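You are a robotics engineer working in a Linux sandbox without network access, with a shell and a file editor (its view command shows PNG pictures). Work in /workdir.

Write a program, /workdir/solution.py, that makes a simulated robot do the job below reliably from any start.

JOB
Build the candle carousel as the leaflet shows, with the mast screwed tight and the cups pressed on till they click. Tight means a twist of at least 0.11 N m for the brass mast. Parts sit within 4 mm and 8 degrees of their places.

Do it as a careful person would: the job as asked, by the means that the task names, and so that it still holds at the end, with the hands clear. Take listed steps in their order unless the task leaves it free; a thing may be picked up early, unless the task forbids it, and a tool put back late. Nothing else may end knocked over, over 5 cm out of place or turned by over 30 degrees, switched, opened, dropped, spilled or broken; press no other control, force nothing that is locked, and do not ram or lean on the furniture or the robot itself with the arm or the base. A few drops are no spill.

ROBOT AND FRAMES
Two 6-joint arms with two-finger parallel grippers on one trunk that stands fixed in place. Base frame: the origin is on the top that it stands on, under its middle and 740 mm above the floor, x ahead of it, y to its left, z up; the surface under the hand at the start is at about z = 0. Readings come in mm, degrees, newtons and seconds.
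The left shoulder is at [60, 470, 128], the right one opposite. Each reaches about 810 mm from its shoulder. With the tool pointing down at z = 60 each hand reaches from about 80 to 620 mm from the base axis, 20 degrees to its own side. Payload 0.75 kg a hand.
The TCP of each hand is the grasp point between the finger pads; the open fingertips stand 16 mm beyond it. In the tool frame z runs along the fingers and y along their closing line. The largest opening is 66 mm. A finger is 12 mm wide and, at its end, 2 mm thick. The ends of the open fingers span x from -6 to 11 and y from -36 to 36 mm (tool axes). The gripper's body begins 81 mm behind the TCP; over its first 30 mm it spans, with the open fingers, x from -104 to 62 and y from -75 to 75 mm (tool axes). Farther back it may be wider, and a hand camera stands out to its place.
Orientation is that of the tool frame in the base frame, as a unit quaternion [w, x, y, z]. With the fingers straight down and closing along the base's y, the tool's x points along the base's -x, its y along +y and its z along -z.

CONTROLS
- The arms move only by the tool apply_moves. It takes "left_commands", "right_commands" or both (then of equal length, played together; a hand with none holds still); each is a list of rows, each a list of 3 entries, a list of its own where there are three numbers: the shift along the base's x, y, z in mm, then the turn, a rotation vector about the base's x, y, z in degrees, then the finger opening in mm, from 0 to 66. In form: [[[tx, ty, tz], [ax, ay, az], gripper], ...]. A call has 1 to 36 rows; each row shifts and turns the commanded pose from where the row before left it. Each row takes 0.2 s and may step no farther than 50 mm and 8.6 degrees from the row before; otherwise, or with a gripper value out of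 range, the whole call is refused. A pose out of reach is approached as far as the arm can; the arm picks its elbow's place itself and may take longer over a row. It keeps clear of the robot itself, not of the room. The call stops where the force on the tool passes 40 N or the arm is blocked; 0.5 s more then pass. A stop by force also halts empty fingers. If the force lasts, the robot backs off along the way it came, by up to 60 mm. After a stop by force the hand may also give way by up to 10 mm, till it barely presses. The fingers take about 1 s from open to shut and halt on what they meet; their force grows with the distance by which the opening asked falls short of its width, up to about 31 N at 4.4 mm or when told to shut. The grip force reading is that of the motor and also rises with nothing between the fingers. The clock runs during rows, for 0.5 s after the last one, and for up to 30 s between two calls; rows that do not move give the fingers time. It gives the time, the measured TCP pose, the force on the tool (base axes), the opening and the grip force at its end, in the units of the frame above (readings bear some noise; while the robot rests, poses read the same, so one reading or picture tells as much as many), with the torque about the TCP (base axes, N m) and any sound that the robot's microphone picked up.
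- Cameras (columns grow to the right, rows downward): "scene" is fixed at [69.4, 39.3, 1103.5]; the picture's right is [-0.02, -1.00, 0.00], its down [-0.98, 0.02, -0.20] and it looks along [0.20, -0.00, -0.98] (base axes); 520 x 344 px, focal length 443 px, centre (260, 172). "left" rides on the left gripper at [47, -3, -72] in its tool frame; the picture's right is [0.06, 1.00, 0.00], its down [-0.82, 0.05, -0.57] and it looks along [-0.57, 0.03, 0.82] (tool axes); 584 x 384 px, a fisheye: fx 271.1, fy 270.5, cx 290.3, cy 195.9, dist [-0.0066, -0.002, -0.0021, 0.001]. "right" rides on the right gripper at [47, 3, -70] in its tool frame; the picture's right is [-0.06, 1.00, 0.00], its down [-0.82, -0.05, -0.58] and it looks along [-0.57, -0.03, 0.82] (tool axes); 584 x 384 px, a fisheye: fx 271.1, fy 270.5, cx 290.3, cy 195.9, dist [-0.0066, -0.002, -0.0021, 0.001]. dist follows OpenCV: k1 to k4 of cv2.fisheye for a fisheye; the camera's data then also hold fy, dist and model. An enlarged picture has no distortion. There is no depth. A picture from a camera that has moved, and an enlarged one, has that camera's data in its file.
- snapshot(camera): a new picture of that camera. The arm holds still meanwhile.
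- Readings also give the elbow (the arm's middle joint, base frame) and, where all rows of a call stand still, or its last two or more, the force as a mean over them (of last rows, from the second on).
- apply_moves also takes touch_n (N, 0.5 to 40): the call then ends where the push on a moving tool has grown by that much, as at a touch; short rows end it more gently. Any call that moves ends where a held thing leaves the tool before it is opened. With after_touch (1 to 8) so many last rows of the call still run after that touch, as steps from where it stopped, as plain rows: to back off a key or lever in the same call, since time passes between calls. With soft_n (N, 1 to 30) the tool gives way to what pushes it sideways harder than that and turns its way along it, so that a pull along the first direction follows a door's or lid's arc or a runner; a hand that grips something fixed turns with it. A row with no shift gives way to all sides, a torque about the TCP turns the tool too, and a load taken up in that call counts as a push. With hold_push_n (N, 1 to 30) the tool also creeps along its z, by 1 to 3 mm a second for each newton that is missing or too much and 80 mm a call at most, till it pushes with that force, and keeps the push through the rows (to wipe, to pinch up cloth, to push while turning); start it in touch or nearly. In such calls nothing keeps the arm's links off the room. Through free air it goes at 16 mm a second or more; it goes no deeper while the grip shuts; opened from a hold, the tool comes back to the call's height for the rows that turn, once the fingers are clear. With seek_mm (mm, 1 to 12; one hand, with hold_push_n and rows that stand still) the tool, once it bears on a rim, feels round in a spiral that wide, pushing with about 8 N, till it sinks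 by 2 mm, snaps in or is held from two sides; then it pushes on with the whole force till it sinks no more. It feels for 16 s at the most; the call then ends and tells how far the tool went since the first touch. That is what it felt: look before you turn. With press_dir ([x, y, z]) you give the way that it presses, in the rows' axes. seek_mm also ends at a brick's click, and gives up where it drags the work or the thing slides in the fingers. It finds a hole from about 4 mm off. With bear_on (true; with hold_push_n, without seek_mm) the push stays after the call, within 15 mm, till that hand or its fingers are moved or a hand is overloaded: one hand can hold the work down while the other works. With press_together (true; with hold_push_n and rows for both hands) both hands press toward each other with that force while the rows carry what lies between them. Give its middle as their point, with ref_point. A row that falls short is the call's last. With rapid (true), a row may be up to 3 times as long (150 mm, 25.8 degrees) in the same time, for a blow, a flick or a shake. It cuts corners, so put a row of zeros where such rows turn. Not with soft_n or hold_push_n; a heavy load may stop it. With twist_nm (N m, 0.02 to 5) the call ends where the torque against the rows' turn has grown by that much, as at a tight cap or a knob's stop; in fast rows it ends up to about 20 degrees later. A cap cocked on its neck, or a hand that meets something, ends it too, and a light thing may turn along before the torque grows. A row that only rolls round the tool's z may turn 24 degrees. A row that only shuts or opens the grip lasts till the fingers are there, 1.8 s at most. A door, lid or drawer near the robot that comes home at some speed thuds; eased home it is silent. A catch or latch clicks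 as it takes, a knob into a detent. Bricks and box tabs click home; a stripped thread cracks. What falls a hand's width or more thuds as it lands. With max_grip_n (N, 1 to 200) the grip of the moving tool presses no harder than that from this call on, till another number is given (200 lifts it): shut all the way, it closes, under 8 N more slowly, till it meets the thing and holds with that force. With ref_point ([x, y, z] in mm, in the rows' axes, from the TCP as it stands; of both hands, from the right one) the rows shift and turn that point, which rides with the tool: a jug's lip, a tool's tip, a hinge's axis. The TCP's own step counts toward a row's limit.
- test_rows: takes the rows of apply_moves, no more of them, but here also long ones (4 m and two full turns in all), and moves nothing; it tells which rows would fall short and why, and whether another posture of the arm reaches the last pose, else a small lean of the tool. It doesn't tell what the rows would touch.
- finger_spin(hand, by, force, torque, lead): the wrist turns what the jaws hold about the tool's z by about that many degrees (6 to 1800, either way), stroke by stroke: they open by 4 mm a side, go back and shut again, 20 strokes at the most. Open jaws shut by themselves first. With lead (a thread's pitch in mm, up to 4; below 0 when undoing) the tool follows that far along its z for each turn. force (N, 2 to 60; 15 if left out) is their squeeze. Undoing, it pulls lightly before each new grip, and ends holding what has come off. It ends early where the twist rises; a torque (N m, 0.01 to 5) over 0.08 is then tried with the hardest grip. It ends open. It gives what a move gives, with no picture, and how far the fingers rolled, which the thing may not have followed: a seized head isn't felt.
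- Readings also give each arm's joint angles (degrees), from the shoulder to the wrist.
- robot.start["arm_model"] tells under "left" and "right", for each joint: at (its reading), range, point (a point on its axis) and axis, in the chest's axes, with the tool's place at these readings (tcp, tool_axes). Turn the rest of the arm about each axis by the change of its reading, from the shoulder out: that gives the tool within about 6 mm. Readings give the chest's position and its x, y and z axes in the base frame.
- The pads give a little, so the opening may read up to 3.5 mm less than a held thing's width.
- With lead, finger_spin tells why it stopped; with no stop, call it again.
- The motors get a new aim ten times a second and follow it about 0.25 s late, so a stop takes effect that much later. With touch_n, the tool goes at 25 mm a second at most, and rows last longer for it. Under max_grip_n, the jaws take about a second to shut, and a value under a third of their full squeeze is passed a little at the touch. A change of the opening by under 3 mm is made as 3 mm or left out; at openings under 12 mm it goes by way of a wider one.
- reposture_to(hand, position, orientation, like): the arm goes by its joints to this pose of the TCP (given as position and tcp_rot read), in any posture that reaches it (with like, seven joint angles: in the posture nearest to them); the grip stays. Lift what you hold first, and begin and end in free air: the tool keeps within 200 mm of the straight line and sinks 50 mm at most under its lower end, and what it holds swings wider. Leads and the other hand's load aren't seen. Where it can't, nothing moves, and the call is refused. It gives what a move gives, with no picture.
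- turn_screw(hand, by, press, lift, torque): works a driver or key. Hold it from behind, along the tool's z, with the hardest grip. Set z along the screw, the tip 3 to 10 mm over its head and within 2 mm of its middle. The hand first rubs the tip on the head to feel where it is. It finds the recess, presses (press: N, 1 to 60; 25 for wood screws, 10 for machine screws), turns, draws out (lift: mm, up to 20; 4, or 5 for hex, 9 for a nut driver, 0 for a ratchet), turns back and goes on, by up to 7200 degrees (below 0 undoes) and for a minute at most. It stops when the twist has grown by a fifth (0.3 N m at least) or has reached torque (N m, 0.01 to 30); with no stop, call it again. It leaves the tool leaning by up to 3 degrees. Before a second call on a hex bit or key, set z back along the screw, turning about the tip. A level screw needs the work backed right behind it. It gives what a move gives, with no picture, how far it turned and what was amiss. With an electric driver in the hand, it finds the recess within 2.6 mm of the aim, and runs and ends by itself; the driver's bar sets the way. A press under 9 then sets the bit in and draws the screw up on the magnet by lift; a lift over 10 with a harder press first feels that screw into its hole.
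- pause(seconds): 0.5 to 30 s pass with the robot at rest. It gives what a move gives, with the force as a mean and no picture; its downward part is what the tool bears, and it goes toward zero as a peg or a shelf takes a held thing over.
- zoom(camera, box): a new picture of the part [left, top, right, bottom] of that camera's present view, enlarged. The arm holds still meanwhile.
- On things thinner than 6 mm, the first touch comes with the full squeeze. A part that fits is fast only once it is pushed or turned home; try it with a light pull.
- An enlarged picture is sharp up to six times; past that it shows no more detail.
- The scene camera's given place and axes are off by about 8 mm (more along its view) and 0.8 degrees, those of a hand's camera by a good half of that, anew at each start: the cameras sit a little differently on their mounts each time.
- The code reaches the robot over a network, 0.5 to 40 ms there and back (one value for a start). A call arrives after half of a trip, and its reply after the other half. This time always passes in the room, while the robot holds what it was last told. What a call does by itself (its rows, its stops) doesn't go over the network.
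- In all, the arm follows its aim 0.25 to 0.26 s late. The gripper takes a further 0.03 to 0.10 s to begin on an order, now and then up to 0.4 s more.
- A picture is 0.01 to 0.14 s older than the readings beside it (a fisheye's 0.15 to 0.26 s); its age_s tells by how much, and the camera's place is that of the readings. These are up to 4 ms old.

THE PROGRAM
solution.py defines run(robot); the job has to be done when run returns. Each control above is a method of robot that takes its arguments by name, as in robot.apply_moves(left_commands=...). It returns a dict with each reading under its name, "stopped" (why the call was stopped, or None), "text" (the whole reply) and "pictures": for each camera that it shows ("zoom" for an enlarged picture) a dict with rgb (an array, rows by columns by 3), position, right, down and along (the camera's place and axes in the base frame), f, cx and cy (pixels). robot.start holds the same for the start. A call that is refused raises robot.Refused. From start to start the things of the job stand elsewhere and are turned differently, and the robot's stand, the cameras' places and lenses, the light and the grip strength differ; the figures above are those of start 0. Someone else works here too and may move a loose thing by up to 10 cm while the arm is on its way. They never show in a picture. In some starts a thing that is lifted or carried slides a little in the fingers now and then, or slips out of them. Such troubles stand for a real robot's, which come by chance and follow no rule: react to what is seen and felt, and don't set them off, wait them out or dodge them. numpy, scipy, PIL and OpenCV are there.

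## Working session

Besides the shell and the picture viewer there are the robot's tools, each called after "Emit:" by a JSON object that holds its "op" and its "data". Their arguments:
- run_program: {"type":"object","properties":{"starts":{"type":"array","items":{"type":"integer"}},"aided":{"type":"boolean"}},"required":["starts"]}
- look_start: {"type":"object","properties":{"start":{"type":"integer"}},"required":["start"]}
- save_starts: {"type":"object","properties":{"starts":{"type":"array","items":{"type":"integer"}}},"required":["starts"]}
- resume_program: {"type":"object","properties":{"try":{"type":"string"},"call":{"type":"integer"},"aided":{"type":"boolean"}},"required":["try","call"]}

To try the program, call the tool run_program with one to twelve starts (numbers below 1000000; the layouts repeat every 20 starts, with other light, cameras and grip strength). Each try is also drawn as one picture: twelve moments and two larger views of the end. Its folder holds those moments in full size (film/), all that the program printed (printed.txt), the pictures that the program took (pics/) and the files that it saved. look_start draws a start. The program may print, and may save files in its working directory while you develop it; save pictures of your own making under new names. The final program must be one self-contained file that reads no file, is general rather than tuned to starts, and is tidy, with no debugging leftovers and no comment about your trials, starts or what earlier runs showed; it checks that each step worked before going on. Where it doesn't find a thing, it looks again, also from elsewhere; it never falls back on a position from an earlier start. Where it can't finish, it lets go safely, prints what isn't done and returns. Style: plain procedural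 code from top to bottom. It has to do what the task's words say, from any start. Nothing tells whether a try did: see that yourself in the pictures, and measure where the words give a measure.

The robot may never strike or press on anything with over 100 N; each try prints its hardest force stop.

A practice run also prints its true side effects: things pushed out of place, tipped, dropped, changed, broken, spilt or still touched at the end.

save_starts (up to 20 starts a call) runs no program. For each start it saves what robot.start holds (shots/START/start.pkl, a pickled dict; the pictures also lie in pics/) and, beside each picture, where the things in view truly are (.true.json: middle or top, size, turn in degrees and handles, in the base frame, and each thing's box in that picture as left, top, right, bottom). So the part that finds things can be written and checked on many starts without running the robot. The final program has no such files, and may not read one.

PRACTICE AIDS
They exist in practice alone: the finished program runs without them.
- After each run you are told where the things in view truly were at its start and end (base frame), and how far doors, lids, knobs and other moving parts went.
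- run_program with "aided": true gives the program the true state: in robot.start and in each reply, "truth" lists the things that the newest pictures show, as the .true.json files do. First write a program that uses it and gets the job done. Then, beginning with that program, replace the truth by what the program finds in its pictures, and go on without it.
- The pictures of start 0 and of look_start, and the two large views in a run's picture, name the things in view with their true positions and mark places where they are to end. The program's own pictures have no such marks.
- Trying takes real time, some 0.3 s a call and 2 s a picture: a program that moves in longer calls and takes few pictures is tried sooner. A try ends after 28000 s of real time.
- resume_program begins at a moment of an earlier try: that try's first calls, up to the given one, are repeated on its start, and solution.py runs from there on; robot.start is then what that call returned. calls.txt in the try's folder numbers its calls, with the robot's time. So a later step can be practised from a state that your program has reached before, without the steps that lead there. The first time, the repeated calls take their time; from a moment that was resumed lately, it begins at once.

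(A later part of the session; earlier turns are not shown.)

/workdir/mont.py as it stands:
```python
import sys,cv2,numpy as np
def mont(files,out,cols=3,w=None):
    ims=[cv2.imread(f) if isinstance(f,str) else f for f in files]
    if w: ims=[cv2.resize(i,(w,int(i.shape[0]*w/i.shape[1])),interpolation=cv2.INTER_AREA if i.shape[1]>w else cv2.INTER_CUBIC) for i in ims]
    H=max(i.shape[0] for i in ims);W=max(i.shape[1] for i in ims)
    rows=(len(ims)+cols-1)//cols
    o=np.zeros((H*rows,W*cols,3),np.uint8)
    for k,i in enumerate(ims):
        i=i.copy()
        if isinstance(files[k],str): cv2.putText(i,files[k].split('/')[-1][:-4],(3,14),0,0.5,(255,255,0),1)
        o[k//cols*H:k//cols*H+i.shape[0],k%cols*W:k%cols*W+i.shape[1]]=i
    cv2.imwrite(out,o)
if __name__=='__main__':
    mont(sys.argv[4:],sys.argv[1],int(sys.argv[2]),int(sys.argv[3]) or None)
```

```bash
cd /workdir; cat src/30_see*; cat dev/h.py dev/e10.py dev/s6.py dev/core.py
```

```text
# ---------------------------------------------------------------- cameras and outlines

def view_of(hand, picture):
    """A picture with what is needed to project into it."""
    fisheye = picture.get("model") == "fisheye"
    return {"hand": hand, "joints": solve(hand, read_pose(hand)), "opening": opening(hand),
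            "image": picture["rgb"].astype(np.float32), "pose": tool_pose(hand) @ ARM[hand]["mount"],
            "screens": [(fingers(opening(hand), 0.6), tool_pose(hand))],
            "focal": np.array([picture["f"], picture.get("fy", picture["f"])]),
            "centre": np.array([picture["cx"], picture["cy"]]) - 0.5,
            "bend": np.r_[picture["dist"][::-1], 1.0] if fisheye else None}


def project(view, points):
    p = carry(inverse(view["pose"]), points)
    if view["bend"] is None:
        scale = 1 / np.maximum(p[..., 2], 1e-3)
    else:
        off = np.hypot(p[..., 0], p[..., 1]) + 1e-9
        angle = np.arctan2(off, p[..., 2])
        scale = angle * np.polyval(view["bend"], angle**2) / off
    return view["centre"] + view["focal"] * p[..., :2] * scale[..., None]


def rays(view, pixels):
    xy = (np.asarray(pixels, float) - view["centre"]) / view["focal"]
    off = np.linalg.norm(xy, axis=-1, keepdims=True) + 1e-9
    angle = np.arctan(off)
    if view["bend"] is not None:
        for _ in range(5):
            angle = off / np.polyval(view["bend"], np.minimum(angle, 1.4) ** 2)
    return np.concatenate([np.sin(angle) * xy / off, np.cos(angle)], -1) @ view["pose"][:3, :3].T


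def on_level(view, pixels, height):
    ray, eye = rays(view, pixels), view["pose"][:3, 3]
    return eye + ray * (height - eye[2]) / np.minimum(ray[..., 2:], -1e-3)


def in_picture(view, pixels, border=4):
    rows, columns = view["image"].shape[:2]
    inside = (pixels > border).all(-1) & (pixels < [columns - 1 - border, rows - 1 - border]).all(-1)
    if view["bend"] is not None:
        inside &= np.linalg.norm(pixels - view["centre"], axis=-1) < 280
    return inside


def snapshot(hand):
    return view_of(hand, call("snapshot", camera=hand)["pictures"][hand])


def close_up(hand, points, border=12):
    """An enlarged picture round these points."""
    wide = dict(ARM[hand]["lens"], pose=tool_pose(hand) @ ARM[hand]["mount"])
    pixels = np.clip(project(wide, points), [20, 0], [564, 384])
    half = np.clip((pixels.max(0) - pixels.min(0)).max() / 2 + border, 40, 190)
    middle = np.clip((pixels.max(0) + pixels.min(0)) / 2, half, np.array([584, 384]) - half)
    box = np.r_[middle - half, middle + half].round().astype(int).tolist()
    return view_of(hand, call("zoom", camera=hand, box=box)["pictures"]["zoom"])


def turned(profile, step, at=(0, 0, 0)):
    """A solid of revolution; a profile row is radius, height and how well that crease shows."""
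    return {"profile": np.array(profile, float), "step": step, "at": np.array(at, float)}


def faceted(faces, step, edges=None):
    """A solid of flat faces, each of which is seen whole from its middle."""
    faces = [np.array(face, float) for face in faces]
    sides = [(face[i - 1], face[i], face.mean(0)) for face in faces for i in range(len(face))]
    if edges is None:
        edges = {tuple(((a + b) / 2).round(2)): (a, b) for a, b, _ in sides}.values()
    points, tangents = [], []
    for a, b in edges:
        count = int(np.linalg.norm(b - a) / step + 0.5)
        points += [a + (b - a) * (i + 0.5) / count for i in range(count)]
        tangents += [unit(b - a)] * count
    return {"triangles": np.array(sides), "points": np.array(points), "tangents": np.array(tangents)}


def hides(model, points, eye):
    """Which of the points the model hides from the eye, all in the model's frame."""
    hidden = np.zeros(len(points), bool)
    way = eye - points
    for solid in model:
        if "profile" in solid:
            (r0, z0), (r1, z1) = solid["profile"][:-1, :2].T, solid["profile"][1:, :2].T
            z1 = np.where(np.abs(z1 - z0) < 1e-3, z0 + 1e-3, z1)
            (px, py, pz), (dx, dy, dz) = (points - solid["at"]).T[:, :, None], way.T[:, :, None]
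            slope = (r1 - r0) / (z1 - z0)
            m, n = r0 + slope * (pz - z0), slope * dz
            a, b, c = dx * dx + dy * dy - n * n, px * dx + py * dy - m * n, px * px + py * py - m * m
            root = np.sqrt(np.maximum(b * b - a * c, 0))
            for sign in (-1, 1):
                t = (sign * root - b) / (a + 1e-12)
                share = (pz + t * dz - z0) / (z1 - z0)
                hidden |= ((root > 0) & (t > 0) & (t < 1) & (share >= 0) & (share <= 1)).any(1)
        else:
            a, b, c = np.moveaxis(solid["triangles"] - eye, 1, 0)
            volume = np.sum(np.cross(a, b) * c, 1)
            shares = np.stack([-way @ np.cross(u, v).T for u, v in ((b, c), (c, a), (a, b))]) / (volume + 1e-12)
            hidden |= ((shares >= 0).all(0) & (shares.sum(0) > 1.002)).any(1)
    return hidden


def turned_outline(solid, eye, coarse):
    """Silhouette and creases of a solid of revolution, as points, tangents and weights."""
    profile, step, eye = solid["profile"], solid["step"] * coarse, eye - solid["at"]
    along = unit(np.diff(profile[:, :2], axis=0))
    normal = along[:, ::-1] * [1, -1]
    out, bearing = np.hypot(eye[0], eye[1]), np.arctan2(eye[1], eye[0])
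    rows = []
    for i, (nr, nz) in enumerate(normal):
        count = int(np.linalg.norm(profile[i + 1, :2] - profile[i, :2]) / step + 0.5)
        if nr > 0.05 and count:
            r, z = np.linspace(profile[i, :2], profile[i + 1, :2], 2 * count + 1)[1::2].T
            cosine = (nr * r + nz * (z - eye[2])) / (nr * out + 1e-9)
            for sign in (-1, 1):
                rows.append(np.broadcast_arrays(r, z, bearing + sign * np.arccos(np.clip(cosine, -1, 1)),
                                                nr, nz, 0.0, *along[i], np.abs(cosine) < 0.97))
        r, z, crease = profile[i]
        if i and r > 0.3:
            angle = np.linspace(0, 2 * np.pi, max(8, int(2 * np.pi * r / step)), endpoint=False)
            one, two = [n[0] * (out * np.cos(angle - bearing) - r) + n[1] * (eye[2] - z) > 0 for n in normal[i - 1:i + 1]]
            rows.append(np.broadcast_arrays(r, z, angle, *unit(normal[i - 1] + normal[i]), 1.0, 0.0, 0.0,
                                            np.where(one != two, crease >= 0, max(crease, 0) * one)))
    rows = np.hstack([np.array(row, float) for row in rows])
    r, z, angle, nr, nz, round_, tr, tz, weight = rows[:, rows[-1] > 0, None]
    radial = np.hstack([np.cos(angle), np.sin(angle), 0 * angle])
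    points = solid["at"] + (r + 0.02 * nr) * radial + (z + 0.02 * nz) * UP
    return points, round_ * np.cross(UP, radial) + tr * radial + tz * UP, weight[:, 0]


def outline(view, model, pose, screens=(), coarse=1.0):
    """The model's edges that the view shows: points and tangents in its own frame, and weights."""
    eye = carry(inverse(pose), view["pose"][:3, 3])
    parts = [turned_outline(solid, eye, coarse) if "profile" in solid else
             (solid["points"], solid["tangents"], np.ones(len(solid["points"]))) for solid in model]
    points, tangents, weights = (np.concatenate(column) for column in zip(*parts))
    keep = in_picture(view, project(view, carry(pose, points))) & ~hides(model, points, eye)
    for screen, place in (*view["screens"], *screens):
        keep[keep] = ~hides(screen, carry(inverse(place) @ pose, points[keep]), carry(inverse(place), view["pose"][:3, 3]))
    return points[keep], tangents[keep], weights[keep]


def pixel_normals(view, pose, points, tangents):
    pixels = project(view, carry(pose, points))
    along = unit(project(view, carry(pose, points + 0.1 * tangents)) - pixels)
    return pixels, along[:, ::-1] * [-1, 1]


def nearest_edges(view, pixels, normals, spread):
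    """For each outline pixel, the offset along its normal to the likeliest edge, and that edge's strength."""
    offsets = np.arange(-3 * spread - 3, 3 * spread + 3.01, 0.5)
    colours = 0
    for aside in (-1.5, 0, 1.5):
        at = pixels[:, None] + offsets[:, None] * normals[:, None] + aside * normals[:, None, ::-1] * [1, -1]
        colours = colours + cv2.remap(view["image"], at.astype(np.float32), None, cv2.INTER_LINEAR,
                                      borderMode=cv2.BORDER_REPLICATE) / 3
    slope = 2 * np.linalg.norm(gaussian_filter1d(colours, 2, axis=1, order=1), axis=2)
    strength = slope / (gaussian_filter1d(colours.mean(2), 4, axis=1) + 40)
    peak = strength == maximum_filter1d(strength, 3, axis=1)
    peak[:, :3] = peak[:, -3:] = False
    merit = peak * np.minimum(strength, 0.12) * np.exp(-0.5 * (offsets / spread) ** 2)
    row, best = np.arange(len(pixels)), np.clip(merit.argmax(1), 1, len(offsets) - 2)
    a, b, c = strength[row, best - 1], strength[row, best], strength[row, best + 1]
    return offsets[best] + np.clip(0.25 * (a - c) / np.minimum(a - 2 * b + c, -1e-9), -0.5, 0.5), b * peak[row, best]


def refine(views, model, pose, prior, screens=(), spreads=(6, 4, 3, 2, 1.5, 1.5)):
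    """Draws the model's outline onto the edges in the views.

    prior is a frame, the pose expected there, and how far the thing may be from that along and about
    the frame's axes. Returns the pose and the share of the outline that lies on an edge.
    """
    pivot, expected, leeway = prior
    support = 0.0
    for spread in spreads:
        lines, offsets, weights = [], [], []
        for view in views:
            points, tangents, weight = outline(view, model, pose, screens)
            if len(points) < 8:
                continue
            pixels, normals = pixel_normals(view, pose, points, tangents)
            offset, strength = nearest_edges(view, pixels, normals, spread)
            nudged = [project(view, carry(pivot @ twist(0.01 * six) @ inverse(pivot) @ pose, points)) for six in np.eye(6)]
            lines.append(np.stack([np.sum((p - pixels) * normals, 1) for p in nudged], 1) / 0.01)
            offsets.append(offset)
            weights.append(np.c_[weight, np.minimum(strength / 0.04, 1)])
        if not lines:
            return pose, 0.0
        slopes, offset, (weight, clear) = np.vstack(lines), np.concatenate(offsets), np.vstack(weights).T
        astray = twist_of(inverse(pivot) @ pose @ inverse(expected) @ pivot)
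        stiffness = np.diag((1.0 + spread) ** 2 / np.square(leeway))
        step = np.zeros(6)
        for scale in (1.0, 0.6, 0.4, 0.4):
            trust = weight * clear / (1 + ((offset - slopes @ step) / (scale * spread)) ** 2) ** 2
            step = np.linalg.solve(slopes.T @ (trust[:, None] * slopes) + stiffness,
                                   slopes.T @ (trust * offset) - stiffness @ astray)
        pose = twist(twist_of(pivot @ twist(step) @ inverse(pivot) @ pose))
        support = np.sum(weight * clear * np.exp(-0.5 * ((offset - slopes @ step) / 0.9) ** 2)) / max(weight.sum(), 30)
    return pose, support


def shifted_guesses(view, model, guesses, reach, screens=(), keep=4):
    """Slides each guess across the picture by up to reach mm and returns the best matches."""
    eye = view["pose"][:3, 3]
    middle = np.mean([carry(guesses[0], s["at"] + UP * s["profile"][:, 1].mean() if "profile" in s else s["points"].mean(0))
                      for s in model], axis=0)
    far, spot = np.linalg.norm(middle - eye), project(view, middle)
    pixel = far * np.linalg.norm(rays(view, spot + [1, 0]) - rays(view, spot))
    shrink = int(np.clip(round(reach / pixel / 16), 1, 4))
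    cells = int(reach / pixel / shrink) + 1
    small = cv2.resize(view["image"], None, fx=1 / shrink, fy=1 / shrink, interpolation=cv2.INTER_AREA)
    small = cv2.GaussianBlur(small, (0, 0), 0.8)
    gx, gy = (cv2.Sobel(small, cv2.CV_32F, *order) / 8 / (small.mean(2, keepdims=True) + 40) for order in ((1, 0), (0, 1)))
    size = np.sqrt(np.sum(gx * gx + gy * gy, 2)) + 1e-6
    answers = []
    for angle in np.arange(12) * np.pi / 12:
        match = np.linalg.norm(gx * np.cos(angle) + gy * np.sin(angle), axis=2) / size
        answer = cv2.GaussianBlur((size / (size + 0.05) * match**8).astype(np.float32), (0, 0), 0.8)
        answers.append(np.pad(answer - 0.7 * cv2.blur(answer, (15, 15)), cells + 1))
    found = []
    for guess in guesses:
        points, tangents, weights = outline(view, model, guess, screens, 1.5)
        if len(points) < 8:
            continue
        pixels, normals = pixel_normals(view, guess, points, tangents)
        kinds = np.round(np.arctan2(normals[:, 1], normals[:, 0]) / np.pi * 12).astype(int) % 12
        score = np.zeros((2 * cells + 1, 2 * cells + 1), np.float32)
        for (x, y), kind, weight in zip(np.round((pixels + 0.5) / shrink + 0.5).astype(int), kinds, weights / (weights.sum() + 10)):
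            score += np.float32(weight) * answers[kind][y:y + 2 * cells + 1, x:x + 2 * cells + 1]
        for _ in range(2):
            y, x = np.unravel_index(score.argmax(), score.shape)
            shift = far * (rays(view, spot + shrink * (np.array([x, y]) - cells)) - rays(view, spot))
            found.append((-score[y, x], len(found), moved(guess, shift)))
            score[max(y - 3, 0):y + 4, max(x - 3, 0):x + 4] = -1
    return [pose for _, _, pose in sorted(found)[:keep]]


def locate(views, model, guesses, reach, prior, screens=(), good=0.78, rounds=4):
    """The best pose near the guesses, and its support."""
    def worth(fit):
        return fit[1] - 0.05 * min(np.linalg.norm(fit[0][:3, 3] - guess[:3, 3]) / reach for guess in guesses) ** 2

    pivot, _, leeway = prior
    chance = np.random.default_rng(0)
    starts, best = guesses[:1] + shifted_guesses(views[0], model, guesses, reach, screens, 3), (guesses[0], 0.0)
    for _ in range(rounds):
        fits = [refine(views, model, pose, prior, screens, (12, 7, 4, 2.5)) for pose in starts]
        fit = refine(views, model, max(fits, key=worth)[0], prior, screens, (4, 2.5, 1.5, 1.5))
        best = max(best, fit, key=worth)
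        if best[1] > good:
            break
        shaken = [pivot @ twist(chance.normal(size=6) * np.minimum(leeway, 4) * 0.7) @ inverse(pivot) @ pose
                  for pose in [best[0], guesses[0]] * 4]
        starts = shaken[:3] + shifted_guesses(views[0], model, shaken, reach, screens, 3)
    return best




# ---- dev harness
import pickle,time,functools,traceback,os
np.set_printoptions(suppress=True,precision=1,linewidth=200)
LOG=[]; T0=time.time(); OUT=[]; DEPTH=[0]
def note(*a):
    OUT.append('%4d '%RUN.get('n',0)+'  '*DEPTH[0]+' '.join(str(x) for x in a))
_view_of=view_of
def view_of(hand,picture):
    v=_view_of(hand,picture)
    LOG.append(dict(v,image=cv2.imencode('.png',picture['rgb'])[1],tag=RUN.get('tag',''),mount=ARM[hand]['mount'],truth=RUN.get('truth'),n=RUN.get('n',0),things={k:dict(t) for k,t in THINGS.items()},load=ARM[hand]['load'],tool=tool_pose(hand)))
    return v
_call=call
def call(name,**a):
    r=_call(name,**a); RUN['n']=RUN.get('n',0)+1
    if 'truth' in r: RUN['truth']=r['truth']
    extra=[l for l in r['text'].split('\n') if l and not l.startswith(('left_','right_','clock','chest','right joints','left joints','taken','head pan','stops so far','hardest press')) and 'has an f' not in l]
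    if extra: note('!!',name,extra)
    return r
def truth(kind,near):
    key={'candle':'chime','base':'iron'}.get(kind,kind)
    c=[t for t in RUN.get('truth') or [] if key in t['name']]
    c.sort(key=lambda t:np.linalg.norm(np.array(t['centre'])-near))
    return '%s y%d t%d z%d'%([int(x) for x in c[0]['centre']],c[0]['yaw'],c[0]['tilt'],c[0]['foot_top_z'][0]) if c else ''
def state():
    RUN.setdefault('states',{})[RUN['n']]=pickle.dumps((ARM if 0 else {h:{k:(x if k!='lens' else dict(x,image=np.zeros((384,584,0)))) for k,x in ARM[h].items()} for h in HANDS},THINGS,{k:RUN[k] for k in ('floor','mat') if k in RUN}))
def restore(robot,folder,n):
    a,t,r=pickle.loads(pickle.load(open('/workdir/runs/%s/states.pkl'%folder,'rb'))[n]); ARM.update(a); THINGS.update(t); RUN.update(r,robot=robot,read=robot.start,truth=robot.start.get('truth'),n=n)
def short(x):
    if isinstance(x,np.ndarray): return str(twist_of(x)) if x.shape==(4,4) else str(x)
    if isinstance(x,float): return '%.2f'%x
    if isinstance(x,(tuple,list)): return '('+' '.join(short(y) for y in x[:12])+')'
    if isinstance(x,dict): return '.'
    return str(x)
def traced(name,enter=False,more=None,save=False):
    f=globals()[name]
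    def g(*a,**k):
        if save: state()
        if enter: note('>',name,short(a)); DEPTH[0]+=1; tag=RUN.get('tag'); RUN['tag']=name
        pre=more(None,None,*a) if more else None
        try: r=f(*a,**k)
        finally:
            if enter: DEPTH[0]-=1; RUN['tag']=tag
        text=more((r,),pre,*a) if more else short(r)
        if text is not None: note('<' if enter else ' ',name,text)
        return r
    globals()[name]=g
_locate=locate
def locate(views,model,*a,**k):
    r=_locate(views,model,*a,**k)
    kind=[n for n,m in SHAPES.items() if m[0] is model[0]]
    for e in LOG[-3:]:
        if kind and any(e['joints'] is v['joints'] for v in views): e.setdefault('fits',[]).append((kind[0],r[0],r[1]))
    return r
def m_sight(r,pre,view,name,*a):
    if r is None: return pose_of(name)
    p,s=r[0]; return '#%d %s %.2f d%s tilt %.1f at %s  %s'%(len(LOG)-1,name,s,p[:3,3]-pre[:3,3],angle_between(p[:3,2],UP),p[:3,3],truth(THINGS[name]['kind'],p[:3,3]+[0,0,25]))
def m_load(r,pre,h):
    n=ARM[h]['load']
    if r is None: return pose_of(n)
    p=pose_of(n); return '#%d %.2f d%s turn %.1f tilt %.1f open %.1f  %s'%(len(LOG)-1,r[0],p[:3,3]-pre[:3,3],angle_between(p[:3,2],pre[:3,2]),angle_between(p[:3,2],UP),opening(h),truth(THINGS[n]['kind'],p[:3,3]+[0,0,25]))
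def rel(h):
    if not ARM[h]['load'] or 'seat' not in RUN: return ''
    p=pose_of(ARM[h]['load']); return 'at %s tilt %s'%(p[:3,3]-RUN['seat'][:3,3],np.degrees(p[:2,2]))
def m_above(r,pre,h,seat):
    RUN['seat']=seat
    if r is not None and RUN.get('last above')!=RUN['n']: RUN['last above']=RUN['n']; return rel(h)
def m_hover(r,pre,h,seat,z):
    RUN['seat']=seat
    return RUN['n'] if r is None else '%s calls %d'%(rel(h),RUN['n']-pre)
for n in ('calibrate','survey','mount','fetch','set_down','screw_tight','press_home','sits','find_again','inspect','free_hand','pick','insert','let_go','confirm','find_carousel'):
    traced(n,True,save=n in('mount','insert','find_again','sits','screw_tight'))
traced('sight',more=m_sight); traced('sight_load',more=m_load); traced('above',more=m_above); traced('hover',more=m_hover)
traced('push',more=lambda r,pre,h,F: r and 'F%d %s %s'%(F,rel(h),RUN['read'][h+'_force']))
traced('roll',more=lambda r,pre,h,*a: r and 'j5 %.0f twist %.3f open %.1f tcp %s %s %s'%(ARM[h]['command'][5],twist_felt(h),opening(h),tool_pose(h)[:3,3],truth('base',0),truth('mast',0)))
traced('travel',more=lambda r,pre,h,goal,*a: r and (None if r[0] else 'FAILED %s %s'%(h,short(goal))))
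traced('search',more=lambda r,pre,v,kind,ly: r and '%s %s %s %s'%(kind,ly,' '.join('%.2f@%s'%(s,p[:3,3].round()) for s,p in r[0]),truth(kind,max(r[0],key=lambda x:x[0])[1][:3,3]) if r[0] else ''))
traced('sight_base',more=lambda r,pre,h,rough: r and '%s %s'%(h,short(r[0][1:])))
traced('holds',more=lambda r,pre,h: r and (None if r[0] or not ARM[h]['load'] else 'LOST open %.1f'%opening(h)))
traced('find_mount'); traced('adjust')
def guarded(f,robot):
    try: f(robot)
    except BaseException: note(traceback.format_exc()); print('CRASH',traceback.format_exc()[-300:])
    if RUN.get('truth') is not None:
        T=robot.snapshot(camera='scene').get('truth') or []; m=[t for t in T if 'mast' in t['name']]
        note('FINAL',' | '.join('%s %s t%d z%d'%(t['name'].split()[-1],[int(a-b) for a,b in zip(t['centre'][:2],m[0]['centre'])] if m and 'mast' not in t['name'] else t['centre'],t['tilt'],t['centre'][2])+(' y%d'%t['yaw'] if 'base' in t['name'] or 'star' in t['name'] else '') for t in T if 'leaf' not in t['name'] and 'board' not in t['name']))
    note('end: real',round(time.time()-T0),'clock',RUN['read']['clock'])
    open('log.txt','w').write('\n'.join(OUT)+'\n'); pickle.dump(LOG,open('log.pkl','wb')); pickle.dump(RUN.get('states',{}),open('states.pkl','wb'))
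_run=run
def run(robot):
    RUN['truth']=robot.start.get('truth'); guarded(_run,robot)


# ---- dev: open the hand once on the way, to practise the recovery
_travel2=travel
def travel(hand,goal,speed=1.0):
    name=ARM[hand]['load']
    if 'rs' not in RUN:
        RUN['rs']=np.random.default_rng(int(abs(RUN['robot'].start['pictures']['scene']['position'][0])*10))
        RUN['todo']={'mast':RUN['rs'].uniform()<0.35,'candle':1,'star':1,'cup':RUN['rs'].uniform()<0.1,'fan':RUN['rs'].uniform()<0.4}
    if name and RUN['todo'][THINGS[name]['kind']] and (THINGS[name]['kind'] not in('cup','candle') or len(loose(THINGS[name]['kind']))==1 or RUN['rs'].uniform()<0.4):
        RUN['todo'][THINGS[name]['kind']]=0
        if not ARM[hand]['anchored']: anchor(hand)
        note_hanging(hand); path=route(hand,goal)
        if path:
            k=max(1,int(RUN['rs'].uniform(0.1,0.7)*len(path)))
            follow(hand,path[:k]); p=pose_of(name)
            follow(hand,path[k:k+7] or path[-1:],1.0,grip=THINGS[name]['grip']['open']); wait(hand,8); wait(hand,5,0)
            T=RUN['robot'].snapshot(camera='scene').get('truth') or []
            note('EXP drop',name,p[:3,3],[(t['centre'],t['tilt']) for t in T if {'candle':'chime'}.get(THINGS[name]['kind'],THINGS[name]['kind']) in t['name']])
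            return False
    return _travel2(hand,goal,speed)
from core import *
def state(run,start,which=-1):
    S=sorted(pickle.load(open('/workdir/runs/%03d_start%d/states.pkl'%(run,start),'rb')).items())
    a,t,r=pickle.loads(S[which][1]); ARM.update(a); THINGS.clear(); THINGS.update(t); RUN.update(r); RUN['floor']=35
    for h in HANDS: ARM[h]['load']=None
if __name__=='__main__':
  for st in (3,4,6):
    state(35,st); L=pickle.load(open('/workdir/runs/035_start%d/log.pkl'%st,'rb')); THINGS['mast']['pose']=L[-1]['fits'][np.argmax([f[2] for f in L[-1]['fits']])][1]
    p=pose_of('mast'); p=p@frame(axes=about(2,azimuth_of(-p[2,:3]))); print(st,p[:3,3],p[:3,2],p[:3,0],len(free_spots('mast')))
    g=GRIPS['lying mast']
    t=merits(g,p,['mast',*bearers('mast')],g['azimuths']); print(t.max(2).round())
    for h in HANDS: print([ (l,round(ease(h,solve(h,grip_pose(g,p,0 if l>0 else -180,l))))) for l in g['leans']], solve(h,grip_pose(g,p,0,60)), solve(h,grip_pose(g,p,-180,-60)))
    for s in free_spots('mast')[:3]: print(s[:2,3].round(),merits(g,s,['mast']).max(2).round().astype(int).tolist())
import glob,pickle,sys
sys.path.insert(0,'/workdir')
from mont import mont
exec(''.join(open(f).read() for f in sorted(glob.glob('/workdir/src/*.py'))))
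np.set_printoptions(suppress=True,precision=2,linewidth=200)
def load(n,s="*"):
    d=glob.glob(f'/workdir/runs/{n:03d}_start{s}')[0]
    L=pickle.load(open(d+'/log.pkl','rb'))
    for v in L:
        if v['image'].ndim<3: v['image']=cv2.imdecode(v['image'],1)
    return L
def use(v):
    ARM.setdefault(v['hand'],{})['mount']=v['mount']
    return dict(v,image=v['image'].astype(np.float32))
def draw(v,model,pose,screens=(),scale=1.0,im=None,color=None):
    if im is None: im=cv2.resize(np.ascontiguousarray(v['image'][:,:,::-1]).astype(np.uint8),None,fx=scale,fy=scale,interpolation=cv2.INTER_CUBIC)
    p,t,w=outline(v,model,pose,screens)
    if len(p):
        px,n=pixel_normals(v,pose,p,t); off,st=nearest_edges(v,px,n,1.5)
        for u,o,s in zip(px,off,st): cv2.circle(im,tuple(np.round(((u+.5)*scale-.5)*8).astype(int)),8,color or ((0,255,0) if abs(o)<0.9 and s>0.02 else (255,255,0)),-1,cv2.LINE_AA,3)
    return im
def raw(v,model,pose):
    eye=carry(inverse(pose),v['pose'][:3,3])
    parts=[turned_outline(s,eye,1.0) if 'profile' in s else (s['points'],s['tangents'],np.ones(len(s['points']))) for s in model]
    return eye,[np.concatenate(c) for c in zip(*parts)]
def fitshape(views,shape,par,free,pose,spreads=(10,8,6,4,3,2,2,1.5,1.5),own=None,leeway=(0.6,0.6,0.6,0.3,0.3,0.3),common=(5,5,5,0.01,0.01,0.01),screens=lambda v:[]):
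    par=dict(par); own=own or [pose.copy() for v in views]; n=len(views); k=len(free)
    for sp in spreads:
        H=np.zeros((k+6*n+6,)*2); g=np.zeros(k+6*n+6); model=shape(par); tot=[]
        for i,(v,P) in enumerate(zip(views,own)):
            v=use(v)
            eye,(p,t,w)=raw(v,model,P)
            keep=in_picture(v,project(v,carry(P,p)))&~hides(model,p,eye)
            for s,pl in screens(v): keep&=~hides(s,carry(inverse(pl)@P,p),carry(inverse(pl),v['pose'][:3,3]))
            px,nn=pixel_normals(v,P,p[keep],t[keep]); off,st=nearest_edges(v,px,nn,sp); J=np.zeros((len(px),len(g)))
            for j,f in enumerate(free):
                for e in (1e-3,-1e-3,1e-5):
                    p2=raw(v,shape({**par,f:par[f]+e}),P)[1][0]
                    if len(p2)==len(p): J[:,j]=((project(v,carry(P,p2[keep]))-px)*nn).sum(1)/e; break
            for j in range(6): J[:,k+6*i+j]=((project(v,carry(P@twist(np.eye(6)[j]*.01),p[keep]))-px)*nn).sum(1)/.01
            ww=w[keep]*np.minimum(st/.04,1)/(1+(off/(0.7*sp))**2)**2
            H+=J.T@(ww[:,None]*J); g+=J.T@(ww*off); tot.append(np.mean((abs(off)<.9)&(st>.02)))
            d=twist_of(inverse(pose)@P); A=np.zeros((6,len(g))); A[:,k+6*i:k+6*i+6]=np.eye(6); A[:,-6:]=-np.eye(6); S=9/np.square(leeway)
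            H+=A.T@(S[:,None]*A); g-=A.T@(S*d)
        H[range(k),range(k)]+=sp**2*2; H[range(-6,0),range(-6,0)]+=9/np.square(common)
        x=np.linalg.solve(H,g)
        for j,f in enumerate(free): par[f]+=x[j]
        own=[P@twist(x[k+6*i:k+6*i+6]) for i,P in enumerate(own)]; pose=pose@twist(x[-6:])
    print({a:round(float(b),2) for a,b in par.items()}); print('pose',twist_of(pose),'sup',np.round(tot,2))
    for P in own: print('   ',twist_of(inverse(pose)@P))
    return par,pose,own,[draw(use(v),shape(par),P,screens(use(v))) for v,P in zip(views,own)]
```

```bash
cd /workdir; ls runs | tail -12; for s in 1 13; do echo == $s; tail -75 runs/036_start$s/log.txt | grep -v LOST | cut -c1-200 | uniq -f1; done
```

```text
035_start5
035_start6
035_start7
035_start8
036_start1
036_start10
036_start12
036_start13
036_start14
036_start16
036_start3
036_start9
== 1
 803 > mount (star fan [ 0.  0. 26.])
 803   > fetch (star [355.  -37.6 176.8   0.    0.    1.2] fan)
 803     > pick (left star 30 -90)
 806         sight #219 star 0.82 d[ 0.1 -0.7 -0.1] tilt 0.6 at [265.1 200.7  11.8]  [265, 200, 43] y-90 t0 z13
 816         sight #220 star 0.80 d[0.2 0.5 1.2] tilt 1.3 at [265.3 201.1  13. ]  [265, 200, 43] y-90 t0 z13
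 822         sight #221 star 0.78 d[-0.3  0.7 -0.5] tilt 1.0 at [265.  201.9  12.5]  [265, 200, 43] y-90 t0 z13
 825         sight_load #222 0.77 d[ 0.4  0.3 -1. ] turn 0.9 tilt 1.6 open 8.8  [265, 200, 43] y-90 t0 z13
 827         sight_load #223 0.71 d[ 0.2 -0.1  0.6] turn 0.8 tilt 1.1 open 8.8  [265, 200, 86] y-90 t0 z56
 827     < pick True
 827   < fetch (left 0)
 827   > insert (left fan [ 0.  0. 26.] 0)
 829     !! apply_moves ['heard: thud']
 831     EXP drop star [308.1  96.  154. ] [([308.0, 94.0, 39.0], 0)]
 831   < insert None
 831   > free_hand (left)
 833     > find_again (star)
 833       > confirm (star)
 833         > inspect (star 22 (20 20 8 12 12 30) 2)
 836             sight #224 star 0.57 d[  2.3 -20.9  15.9] tilt 3.9 at [354.  -41.1  24.4]  [308, 94, 39] y-85 t0 z9
 839             sight #225 star 0.76 d[  3.4 -26.4  13.9] tilt 0.7 at [355.2 -46.6  22.3]  [308, 94, 39] y-85 t0 z9
 839         < inspect ([355.2 -46.6  22.3   0.7  -0.1   9.2] 0.76)
 839       < confirm True
 839     < find_again None
 839   < free_hand True
 839   > fetch (star [355.  -37.6 176.8   0.    0.    1.2] fan)
 839     > pick (left star 0 -90)
 839         travel FAILED left [ 355.4  -49.8  117.3 -116.4 -136.8   -0.9]
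 839     < pick False
 839     > free_hand (left)
 839     < free_hand True
 839     > pick (left star 0 -90)
 839         travel FAILED left [ 355.4  -49.8  117.3 -116.4 -136.8   -0.9]
 839     < pick False
 839     > free_hand (left)
 839     < free_hand True
 839     > pick (left star 0 -90)
 839         travel FAILED left [ 355.4  -49.8  117.3 -116.4 -136.8   -0.9]
 839     < pick False
 839     > free_hand (left)
 839     < free_hand True
 839     > pick (left star 0 -90)
 839         travel FAILED left [ 355.4  -49.8  117.3 -116.4 -136.8   -0.9]
 839     < pick False
 839     > free_hand (left)
 839     < free_hand True
 839     > pick (left star 0 -90)
 839         travel FAILED left [ 355.4  -49.8  117.3 -116.4 -136.8   -0.9]
 839     < pick False
 839     > free_hand (left)
 839     < free_hand True
 839     > pick (left star 0 -90)
 839         travel FAILED left [ 355.4  -49.8  117.3 -116.4 -136.8   -0.9]
 839     < pick False
 839     > free_hand (left)
 839     < free_hand True
 839     > pick (left star 0 -90)
 839         travel FAILED left [ 355.4  -49.8  117.3 -116.4 -136.8   -0.9]
 839     < pick False
 839     > free_hand (left)
 839     < free_hand True
 839     > pick (left star 0 -90)
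 839         travel FAILED left [ 355.4  -49.8  117.3 -116.4 -136.8   -0.9]
 839     < pick False
 839     > free_hand (left)
 839     < free_hand True
 839   < fetch None
 839 < mount None
 839 > free_hand (left)
 839 < free_hand True
 840 > free_hand (right)
 840 < free_hand True
 840 FINAL candle [-24, 41] t0 z72 | candle [-23, -41] t0 z72 | candle [47, 1] t0 z72 | wheel [0, 1] t0 z171 | star [-45, 134] t0 z39 y-85 | mast [353.0, -40.0, 98.0] t0 z98 | cup [47, 1] t0 z38 | cup
 840 end: real 1665 clock 1217.1
== 13
 451         sight_load #122 0.84 d[0.5 0.1 1.2] turn 0.3 tilt 0.5 open 11.4  [375, -239, 53] y-90 t0 z15
 453         sight_load #123 0.90 d[ 0.7 -0.4  0.1] turn 0.5 tilt 0.2 open 11.4  [373, -239, 99] y-90 t1 z61
 453     < pick True
 453   < fetch (right 0)
 453   > insert (right cup 3 [ 0.  0. 11.] 0)
 456       sight_load #124 0.86 d[ 0.2 -0.1  0.1] turn 0.2 tilt 0.3 open 11.4  [350, 11, 115] y-90 t1 z77
 457       sight #125 cup 3 0.91 d[ 0.3 -0.2 -0.3] tilt 0.2 at [355.2   7.5  22.9]  [352, 12, 38] y100 t0 z23
 460       sight_load #126 0.85 d[ 0. -0. -0.] turn 0.0 tilt 0.3 open 11.4  [353, 13, 101] y-91 t0 z63
 461       sight #127 cup 3 0.91 d[-0.  -0.3  0.2] tilt 0.2 at [355.2   7.3  23. ]  [352, 12, 38] y100 t0 z23
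 466       hover at [ 0.1  0.2 19.6] tilt [ 0.5 -0.4] calls 5
 467       above at [ 0.7  2.4 16.5] tilt [ 0.2 -0.4]
 468       above at [ 0.6  2.6 16.5] tilt [-0.2 -0.5]
 469       above at [-1.1  0.4  8.8] tilt [-1.1  0.3]
 470       sight_load #128 0.91 d[ 0.9 -1.7  0.1] turn 1.6 tilt 2.5 open 11.6  [351, 12, 80] y-91 t2 z43
 470       above at [-0.2 -1.3  8.9] tilt [-1.7  1.9]
 470   < insert [355.2   7.3  34.    0.    0.   -0.1]
 472     push F3 at [-0.2 -1.5  0.1] tilt [0.2 0.4] [-2.5, -1.3, 1.0]
 473     push F0 at [-0.3 -1.6  0.3] tilt [0.1 0.5] [-3.7, -3.5, -2.7]
 473   > let_go (right)
 475   < let_go None
 475   > sits (right candle 3 cup 3 [ 0.  0. 11.] 0)
 477       sight #129 cup 3 0.87 d[ 0.   0.  -0.1] tilt 0.2 at [355.2   7.3  22.9]  [352, 12, 38] y100 t0 z23
 478       sight #130 candle 3 0.90 d[ 0.3 -1.3  0.4] tilt 0.3 at [355.4   6.   34.3]  [352, 11, 72] y-91 t0 z34
 478   < sits True
 478 < mount candle 3
 478 > mount (candle cup 2 [ 0.  0. 11.])
 478   > fetch (candle [284.5 -33.4  33.9   0.    0.   -0.1] cup 2)
 478     > pick (right candle 1 70 0)
 478         travel FAILED right [ 430.6  -80.2   73.    20.7 -157.4    3.9]
 478     < pick False
 478     > free_hand (right)
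 478     < free_hand True
 478     > pick (right candle 1 70 0)
 478         travel FAILED right [ 430.6  -80.2   73.    20.7 -157.4    3.9]
 478     < pick False
 478     > free_hand (right)
 478     < free_hand True
 478     > pick (right candle 1 70 0)
 478         travel FAILED right [ 430.6  -80.2   73.    20.7 -157.4    3.9]
 478     < pick False
 478     > free_hand (right)
 478     < free_hand True
 478     > pick (right candle 1 70 0)
 478         travel FAILED right [ 430.6  -80.2   73.    20.7 -157.4    3.9]
 478     < pick False
 478     > free_hand (right)
 478     < free_hand True
 478     > pick (right candle 1 70 0)
 478         travel FAILED right [ 430.6  -80.2   73.    20.7 -157.4    3.9]
 478     < pick False
 478     > free_hand (right)
 478     < free_hand True
 478     > pick (right candle 1 70 0)
 478         travel FAILED right [ 430.6  -80.2   73.    20.7 -157.4    3.9]
 478     < pick False
 478     > free_hand (right)
 478     < free_hand True
 478     > pick (right candle 1 70 0)
 478         travel FAILED right [ 430.6  -80.2   73.    20.7 -157.4    3.9]
 478     < pick False
 478     > free_hand (right)
 478     < free_hand True
 478     > pick (right candle 1 70 0)
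 478         travel FAILED right [ 430.6  -80.2   73.    20.7 -157.4    3.9]
 478     < pick False
 478     > free_hand (right)
 478     < free_hand True
 478   < fetch None
 478 < mount None
 478 > free_hand (left)
 478 < free_hand True
 478 > free_hand (right)
 478 < free_hand True
 479 FINAL candle [85, -97] t90 z15 | candle [-24, 40] t0 z72 | candle [47, 0] t0 z72 | wheel [0, 313] t0 z29 | star [-90, 239] t0 z43 y-90 | mast [305.0, 11.0, 98.0] t0 z98 | cup [-23, -40] t0 z38 | 
 479 end: real 1108 clock 714.9
```

```bash
cd /workdir; for s in 12 16; do echo == $s; grep -n "EXP drop" runs/036_start$s/log.txt;  awk '/EXP drop candle/{f=1} f{print; if(++n>48) exit}' runs/036_start$s/log.txt | grep -v LOST | cut -c1-220; done; awk '/EXP drop candle/{f=1} f{print; if(++n>25) exit}' runs/036_start13/log.txt | cut -c1-220
```

```text
== 12
66: 121     EXP drop mast [258.1 131.5  60.7] [([255.0, 127.0, 84.0], 0)]
162: 302     EXP drop cup 2 [ 174.4 -206.1   57.9] [([300.0, -194.0, 24.0], 0), ([172.0, -206.0, 24.0], 0), ([185.0, -45.0, 24.0], 0)]
337: 562     EXP drop candle 1 [338.6 -86.4 158.4] [([332.0, -85.0, 47.0], 0), ([375.0, -190.0, 53.0], 0), ([375.0, -240.0, 53.0], 0)]
532: 808     EXP drop star [250.3  81.  192. ] [([223.0, 64.0, 21.0], 83)]
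 562     EXP drop candle 1 [338.6 -86.4 158.4] [([332.0, -85.0, 47.0], 0), ([375.0, -190.0, 53.0], 0), ([375.0, -240.0, 53.0], 0)]
 562   < insert None
 562   > free_hand (left)
 564     > find_again (candle 1)
 564       > confirm (candle 1)
 564         > inspect (candle 1 22 (20 20 8 12 12 30) 2)
 567             sight #146 candle 1 0.99 d[15.3 13.7  1.3] tilt 1.7 at [327.3   1.1  11.6]  [332, -85, 47] y-65 t0 z9
 567         < inspect ([327.3   1.1  11.6   1.3   1.   21.5] 0.99)
 567       < confirm True
 567     < find_again None
 567   < free_hand True
 567   > fetch (candle [287.4  52.6  35.6   0.    0.    0. ] cup 1)
 567     > pick (left candle 2 60 -45)
 570         sight #147 candle 2 0.94 d[2.8 1.7 0.5] tilt 0.4 at [ 382.1 -187.9   15.7]  [375, -190, 53] y-90 t0 z15
 576         sight #148 candle 2 0.90 d[ 0.7 -0.3  0.1] tilt 0.7 at [ 382.8 -188.3   15.8]  [375, -190, 53] y-90 t0 z15
 579         sight_load #149 0.89 d[ 1.3 -1.  -0.6] turn 1.1 tilt 1.7 open 11.3  [375, -190, 53] y-91 t0 z15
 581         sight_load #150 0.85 d[ 0.4 -1.6 -0.1] turn 2.3 tilt 2.6 open 11.6  [375, -189, 88] y-93 t2 z50
 581     < pick True
 581   < fetch (left 15)
 581   > insert (left cup 1 [ 0.  0. 11.] 15)
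 584       sight_load #151 0.85 d[ 0.   0.3 -0. ] turn 0.2 tilt 1.8 open 11.6  [280, 48, 130] y-79 t2 z92
 585       sight #152 cup 1 0.00 d[0. 0. 0.] tilt 0.0 at [287.4  52.6  24.6]  [281, 51, 38] y77 t0 z23
 585     > find_carousel (right)
 590         sight_base right ([311.2  11.9   8.6   0.    0.1   0. ] 0.99)
 590     < find_carousel None
 594       sight_load #155 0.87 d[ 0.   0.3 -0. ] turn 0.4 tilt 1.5 open 11.6  [284, 52, 112] y-78 t2 z74
 595       sight #156 cup 1 0.54 d[-1.1  0.8 -0. ] tilt 0.0 at [286.3  53.4  24.6]  [281, 51, 38] y77 t0 z23
 598       sight_load #157 0.86 d[ 0.1 -0.   0. ] turn 0.1 tilt 0.0 open 11.6  [283, 52, 101] y-78 t0 z63
 599       sight #158 cup 1 0.87 d[-0.6  0.3 -0.3] tilt 0.0 at [286.8  52.9  24.2]  [281, 51, 38] y77 t0 z23
 603       hover at [ 0.4  0.5 19.1] tilt [-0.4 -0.3] calls 4
 604       above at [ 1.4 -2.2 16.2] tilt [-0.8  0.2]
 605       above at [ 2.1 -2.9 16. ] tilt [-0.4  0.9]
 606       above at [-1.   0.6  7.3] tilt [1.1 0.3]
 607       sight_load #159 0.85 d[-0.9  0.8  0. ] turn 0.9 tilt 1.8 open 11.6  [280, 52, 79] y-80 t1 z41
 607       above at [-1.8  1.4  7.3] tilt [ 1.7 -0.3]
 607   < insert [286.8  52.9  35.2   0.    0.   15. ]
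 609     push F3 at [-1.9  1.   0.3] tilt [ 0.1 -0.3] [1.1, -3.1, 0.2]
 610     push F0 at [-1.9  0.8  0.4] tilt [ 0.2 -0.2] [0.1, -2.9, -1.8]
 610   > let_go (left)
 612   < let_go None
 612   > sits (left candle 2 cup 1 [ 0.  0. 11.] 15)
 614       sight #160 cup 1 0.88 d[-0.1 -0.3 -0.2] tilt 0.2 at [286.7  52.7  24.1]  [281, 51, 38] y77 t0 z23
 615       sight #161 candle 2 0.89 d[-0.3 -0.3  0. ] tilt 0.4 at [286.4  52.4  35.1]  [281, 51, 72] y-81 t0 z34
 615   < sits True
 615 < mount candle 2
 615 > mount (candle cup 2 [ 0.  0. 11.])
 615   > fetch (candle [357.3  11.9  35.1   0.    0.    0. ] cup 2)
== 16
246: 364     EXP drop candle 1 [331.5 -75.7 170.7] [([326.0, -73.0, 47.0], 0), ([375.0, -190.0, 53.0], 0), ([375.0, -240.0, 53.0], 0)]
 364     EXP drop candle 1 [331.5 -75.7 170.7] [([326.0, -73.0, 47.0], 0), ([375.0, -190.0, 53.0], 0), ([375.0, -240.0, 53.0], 0)]
 364   < insert None
 364   > free_hand (left)
 366     > find_again (candle 1)
 366       > confirm (candle 1)
 366         > inspect (candle 1 22 (20 20 8 12 12 30) 2)
 370             sight #90 candle 1 0.89 d[-2.9  6.7  9.2] tilt 1.2 at [307.6  12.1  18.8]  [326, -73, 47] y-93 t0 z9
 370         < inspect ([307.6  12.1  18.8  -1.   -0.7 -13.3] 0.89)
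 370       < confirm True
 370     < find_again None
 370   < free_hand True
 370   > fetch (candle [285.9  50.6  34.7   0.    0.    0.1] cup 3)
 370     > pick (left candle 2 60 -45)
 375         sight #91 candle 2 0.91 d[-0.2 -0.7  0.7] tilt 1.1 at [ 380.8 -190.1   15.2]  [375, -190, 53] y-90 t0 z15
 380         sight #92 candle 2 0.86 d[0.3 0.1 0.2] tilt 1.3 at [ 381.1 -190.    15.4]  [375, -190, 53] y-90 t0 z15
 383         sight_load #93 0.83 d[ 1.4 -1.8  0.7] turn 1.2 tilt 2.6 open 11.4  [376, -190, 53] y-90 t0 z15
 385         sight_load #94 0.83 d[ 0.1  0.1 -0.1] turn 0.9 tilt 3.0 open 11.7  [375, -189, 88] y-93 t2 z51
 385     < pick True
 385   < fetch (left 15)
 385   > insert (left cup 3 [ 0.  0. 11.] 15)
 388       sight_load #95 0.79 d[-0.   0.1  0. ] turn 0.9 tilt 1.4 open 11.7  [282, 49, 127] y-77 t2 z89
 389       sight #96 cup 3 0.00 d[0. 0. 0.] tilt 0.0 at [285.9  50.6  23.7]  [281, 51, 38] y39 t0 z23
 389     > find_carousel (right)
 394         sight_base right ([309.3   9.    8.6   0.1   0.1  -0. ] 1.00)
 394     < find_carousel None
 398       sight_load #99 0.80 d[ 1.  -0.6 -0.7] turn 0.7 tilt 0.6 open 11.7  [278, 49, 107] y-80 t1 z69
 399       sight #100 cup 3 0.81 d[-0.2  0.   0.2] tilt 0.0 at [285.7  50.6  23.9]  [281, 51, 38] y39 t0 z23
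 402       sight_load #101 0.78 d[ 0.1 -0.2 -0. ] turn 0.7 tilt 0.9 open 11.7  [280, 51, 100] y-79 t0 z63
 403       sight #102 cup 3 0.80 d[ 0.3  0.1 -0.2] tilt 0.0 at [286.   50.7  23.8]  [281, 51, 38] y39 t0 z23
 404       hover at [ 0.3  0.  20. ] tilt [-0.3 -0. ] calls 1
 405       above at [ 0.6 -0.6 10.6] tilt [-0.1 -0. ]
 406       sight_load #103 0.82 d[-0.9  0.6 -0.1] turn 0.5 tilt 0.4 open 11.7  [281, 51, 82] y-80 t1 z44
 406       above at [-0.3  0.  10.5] tilt [ 0.3 -0.3]
 406   < insert [286.   50.7  34.8   0.    0.   15.1]
 408     push F3 at [ 0.6  0.7 -0.1] tilt [ 0.4 -0.2] [0.3, -1.4, 0.1]
 409     push F0 at [ 0.4  0.9 -0.1] tilt [ 0.5 -0.3] [0.0, -0.8, -1.6]
 409   > let_go (left)
 411   < let_go None
 411   > sits (left candle 2 cup 3 [ 0.  0. 11.] 15)
 413       sight #104 cup 3 0.89 d[ 0.  -0.  -0.2] tilt 0.1 at [286.   50.6  23.5]  [281, 51, 38] y39 t0 z23
 414       sight #105 candle 2 0.84 d[0.3 0.3 0. ] tilt 0.0 at [286.4  50.9  34.5]  [281, 52, 72] y-80 t0 z34
 414   < sits True
 414 < mount candle 2
 414 > mount (candle cup 1 [ 0.  0. 11.])
 414   > fetch (candle [356.7   9.9  34.5   0.    0.    0.1] cup 1)
 414     > pick (right candle 3 40 135)
 418         sight #106 candle 3 0.91 d[-1.3  1.  -0.4] tilt 0.2 at [ 380.3 -240.1   14.3]  [375, -240, 53] y-90 t0 z15
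 345     EXP drop candle 1 [ 350.3 -105.6  123.4] [([390.0, -86.0, 15.0], 90), ([375.0, -190.0, 53.0], 0), ([375.0, -240.0, 53.0], 0)]
 345   < insert None
 345   > free_hand (left)
 345       holds LOST open 0.0
 345       holds LOST open 0.0
 347     > find_again (candle 1)
 347       > confirm (candle 1)
 347         > inspect (candle 1 22 (20 20 8 12 12 30) 2)
 350             sight #90 candle 1 0.36 d[-22.   13.6  10.2] tilt 5.4 at [284.5 -32.9  19.2]  [390, -86, 15] y-75 t90 z7
 354             sight #91 candle 1 0.42 d[-17.3 -10.9  -0.9] tilt 3.9 at [289.3 -57.4   8.1]  [390, -86, 15] y-75 t90 z7
 354         < inspect ([289.3 -57.4   8.1  -0.9  -3.8   3.2] 0.42)
 354       < confirm False
 354       > survey (True)
 391           search candle False 1.15@[ 382. -230.   15.] 1.35@[ 377. -245.   15.] 1.25@[ 377. -194.   15.] [375, -240, 53] y-90 t0 z15
 391           search candle True 1.43@[357. -99.  15.] 0.55@[ 356. -266.   15.] 1.28@[357. -98.  14.] [390, -86, 15] y-75 t90 z7
 391         > confirm (candle 1)
 391           > inspect (candle 1 22 (20 20 8 12 12 30) 2)
 394               sight #104 candle 1 0.96 d[-1.4 -1.5  1.7] tilt 91.4 at [ 355.9 -100.2   17.1]  [390, -86, 15] y-75 t90 z7
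 394           < inspect ([ 355.9 -100.2   17.1  -11.9   90.8   11.7] 0.96)
 394         < confirm True
 394       < survey None
 394     < find_again None
 394   < free_hand True
 394   > fetch (candle [284.8  48.9  34.2   0.    0.   -0.1] cup 1)
 394     > pick (left candle 2 60 -45)
 399         sight #105 candle 2 0.89 d[-0.3  0.4  1.6] tilt 0.7 at [ 376.6 -192.9   15.8]  [375, -190, 53] y-90 t0 z15
```

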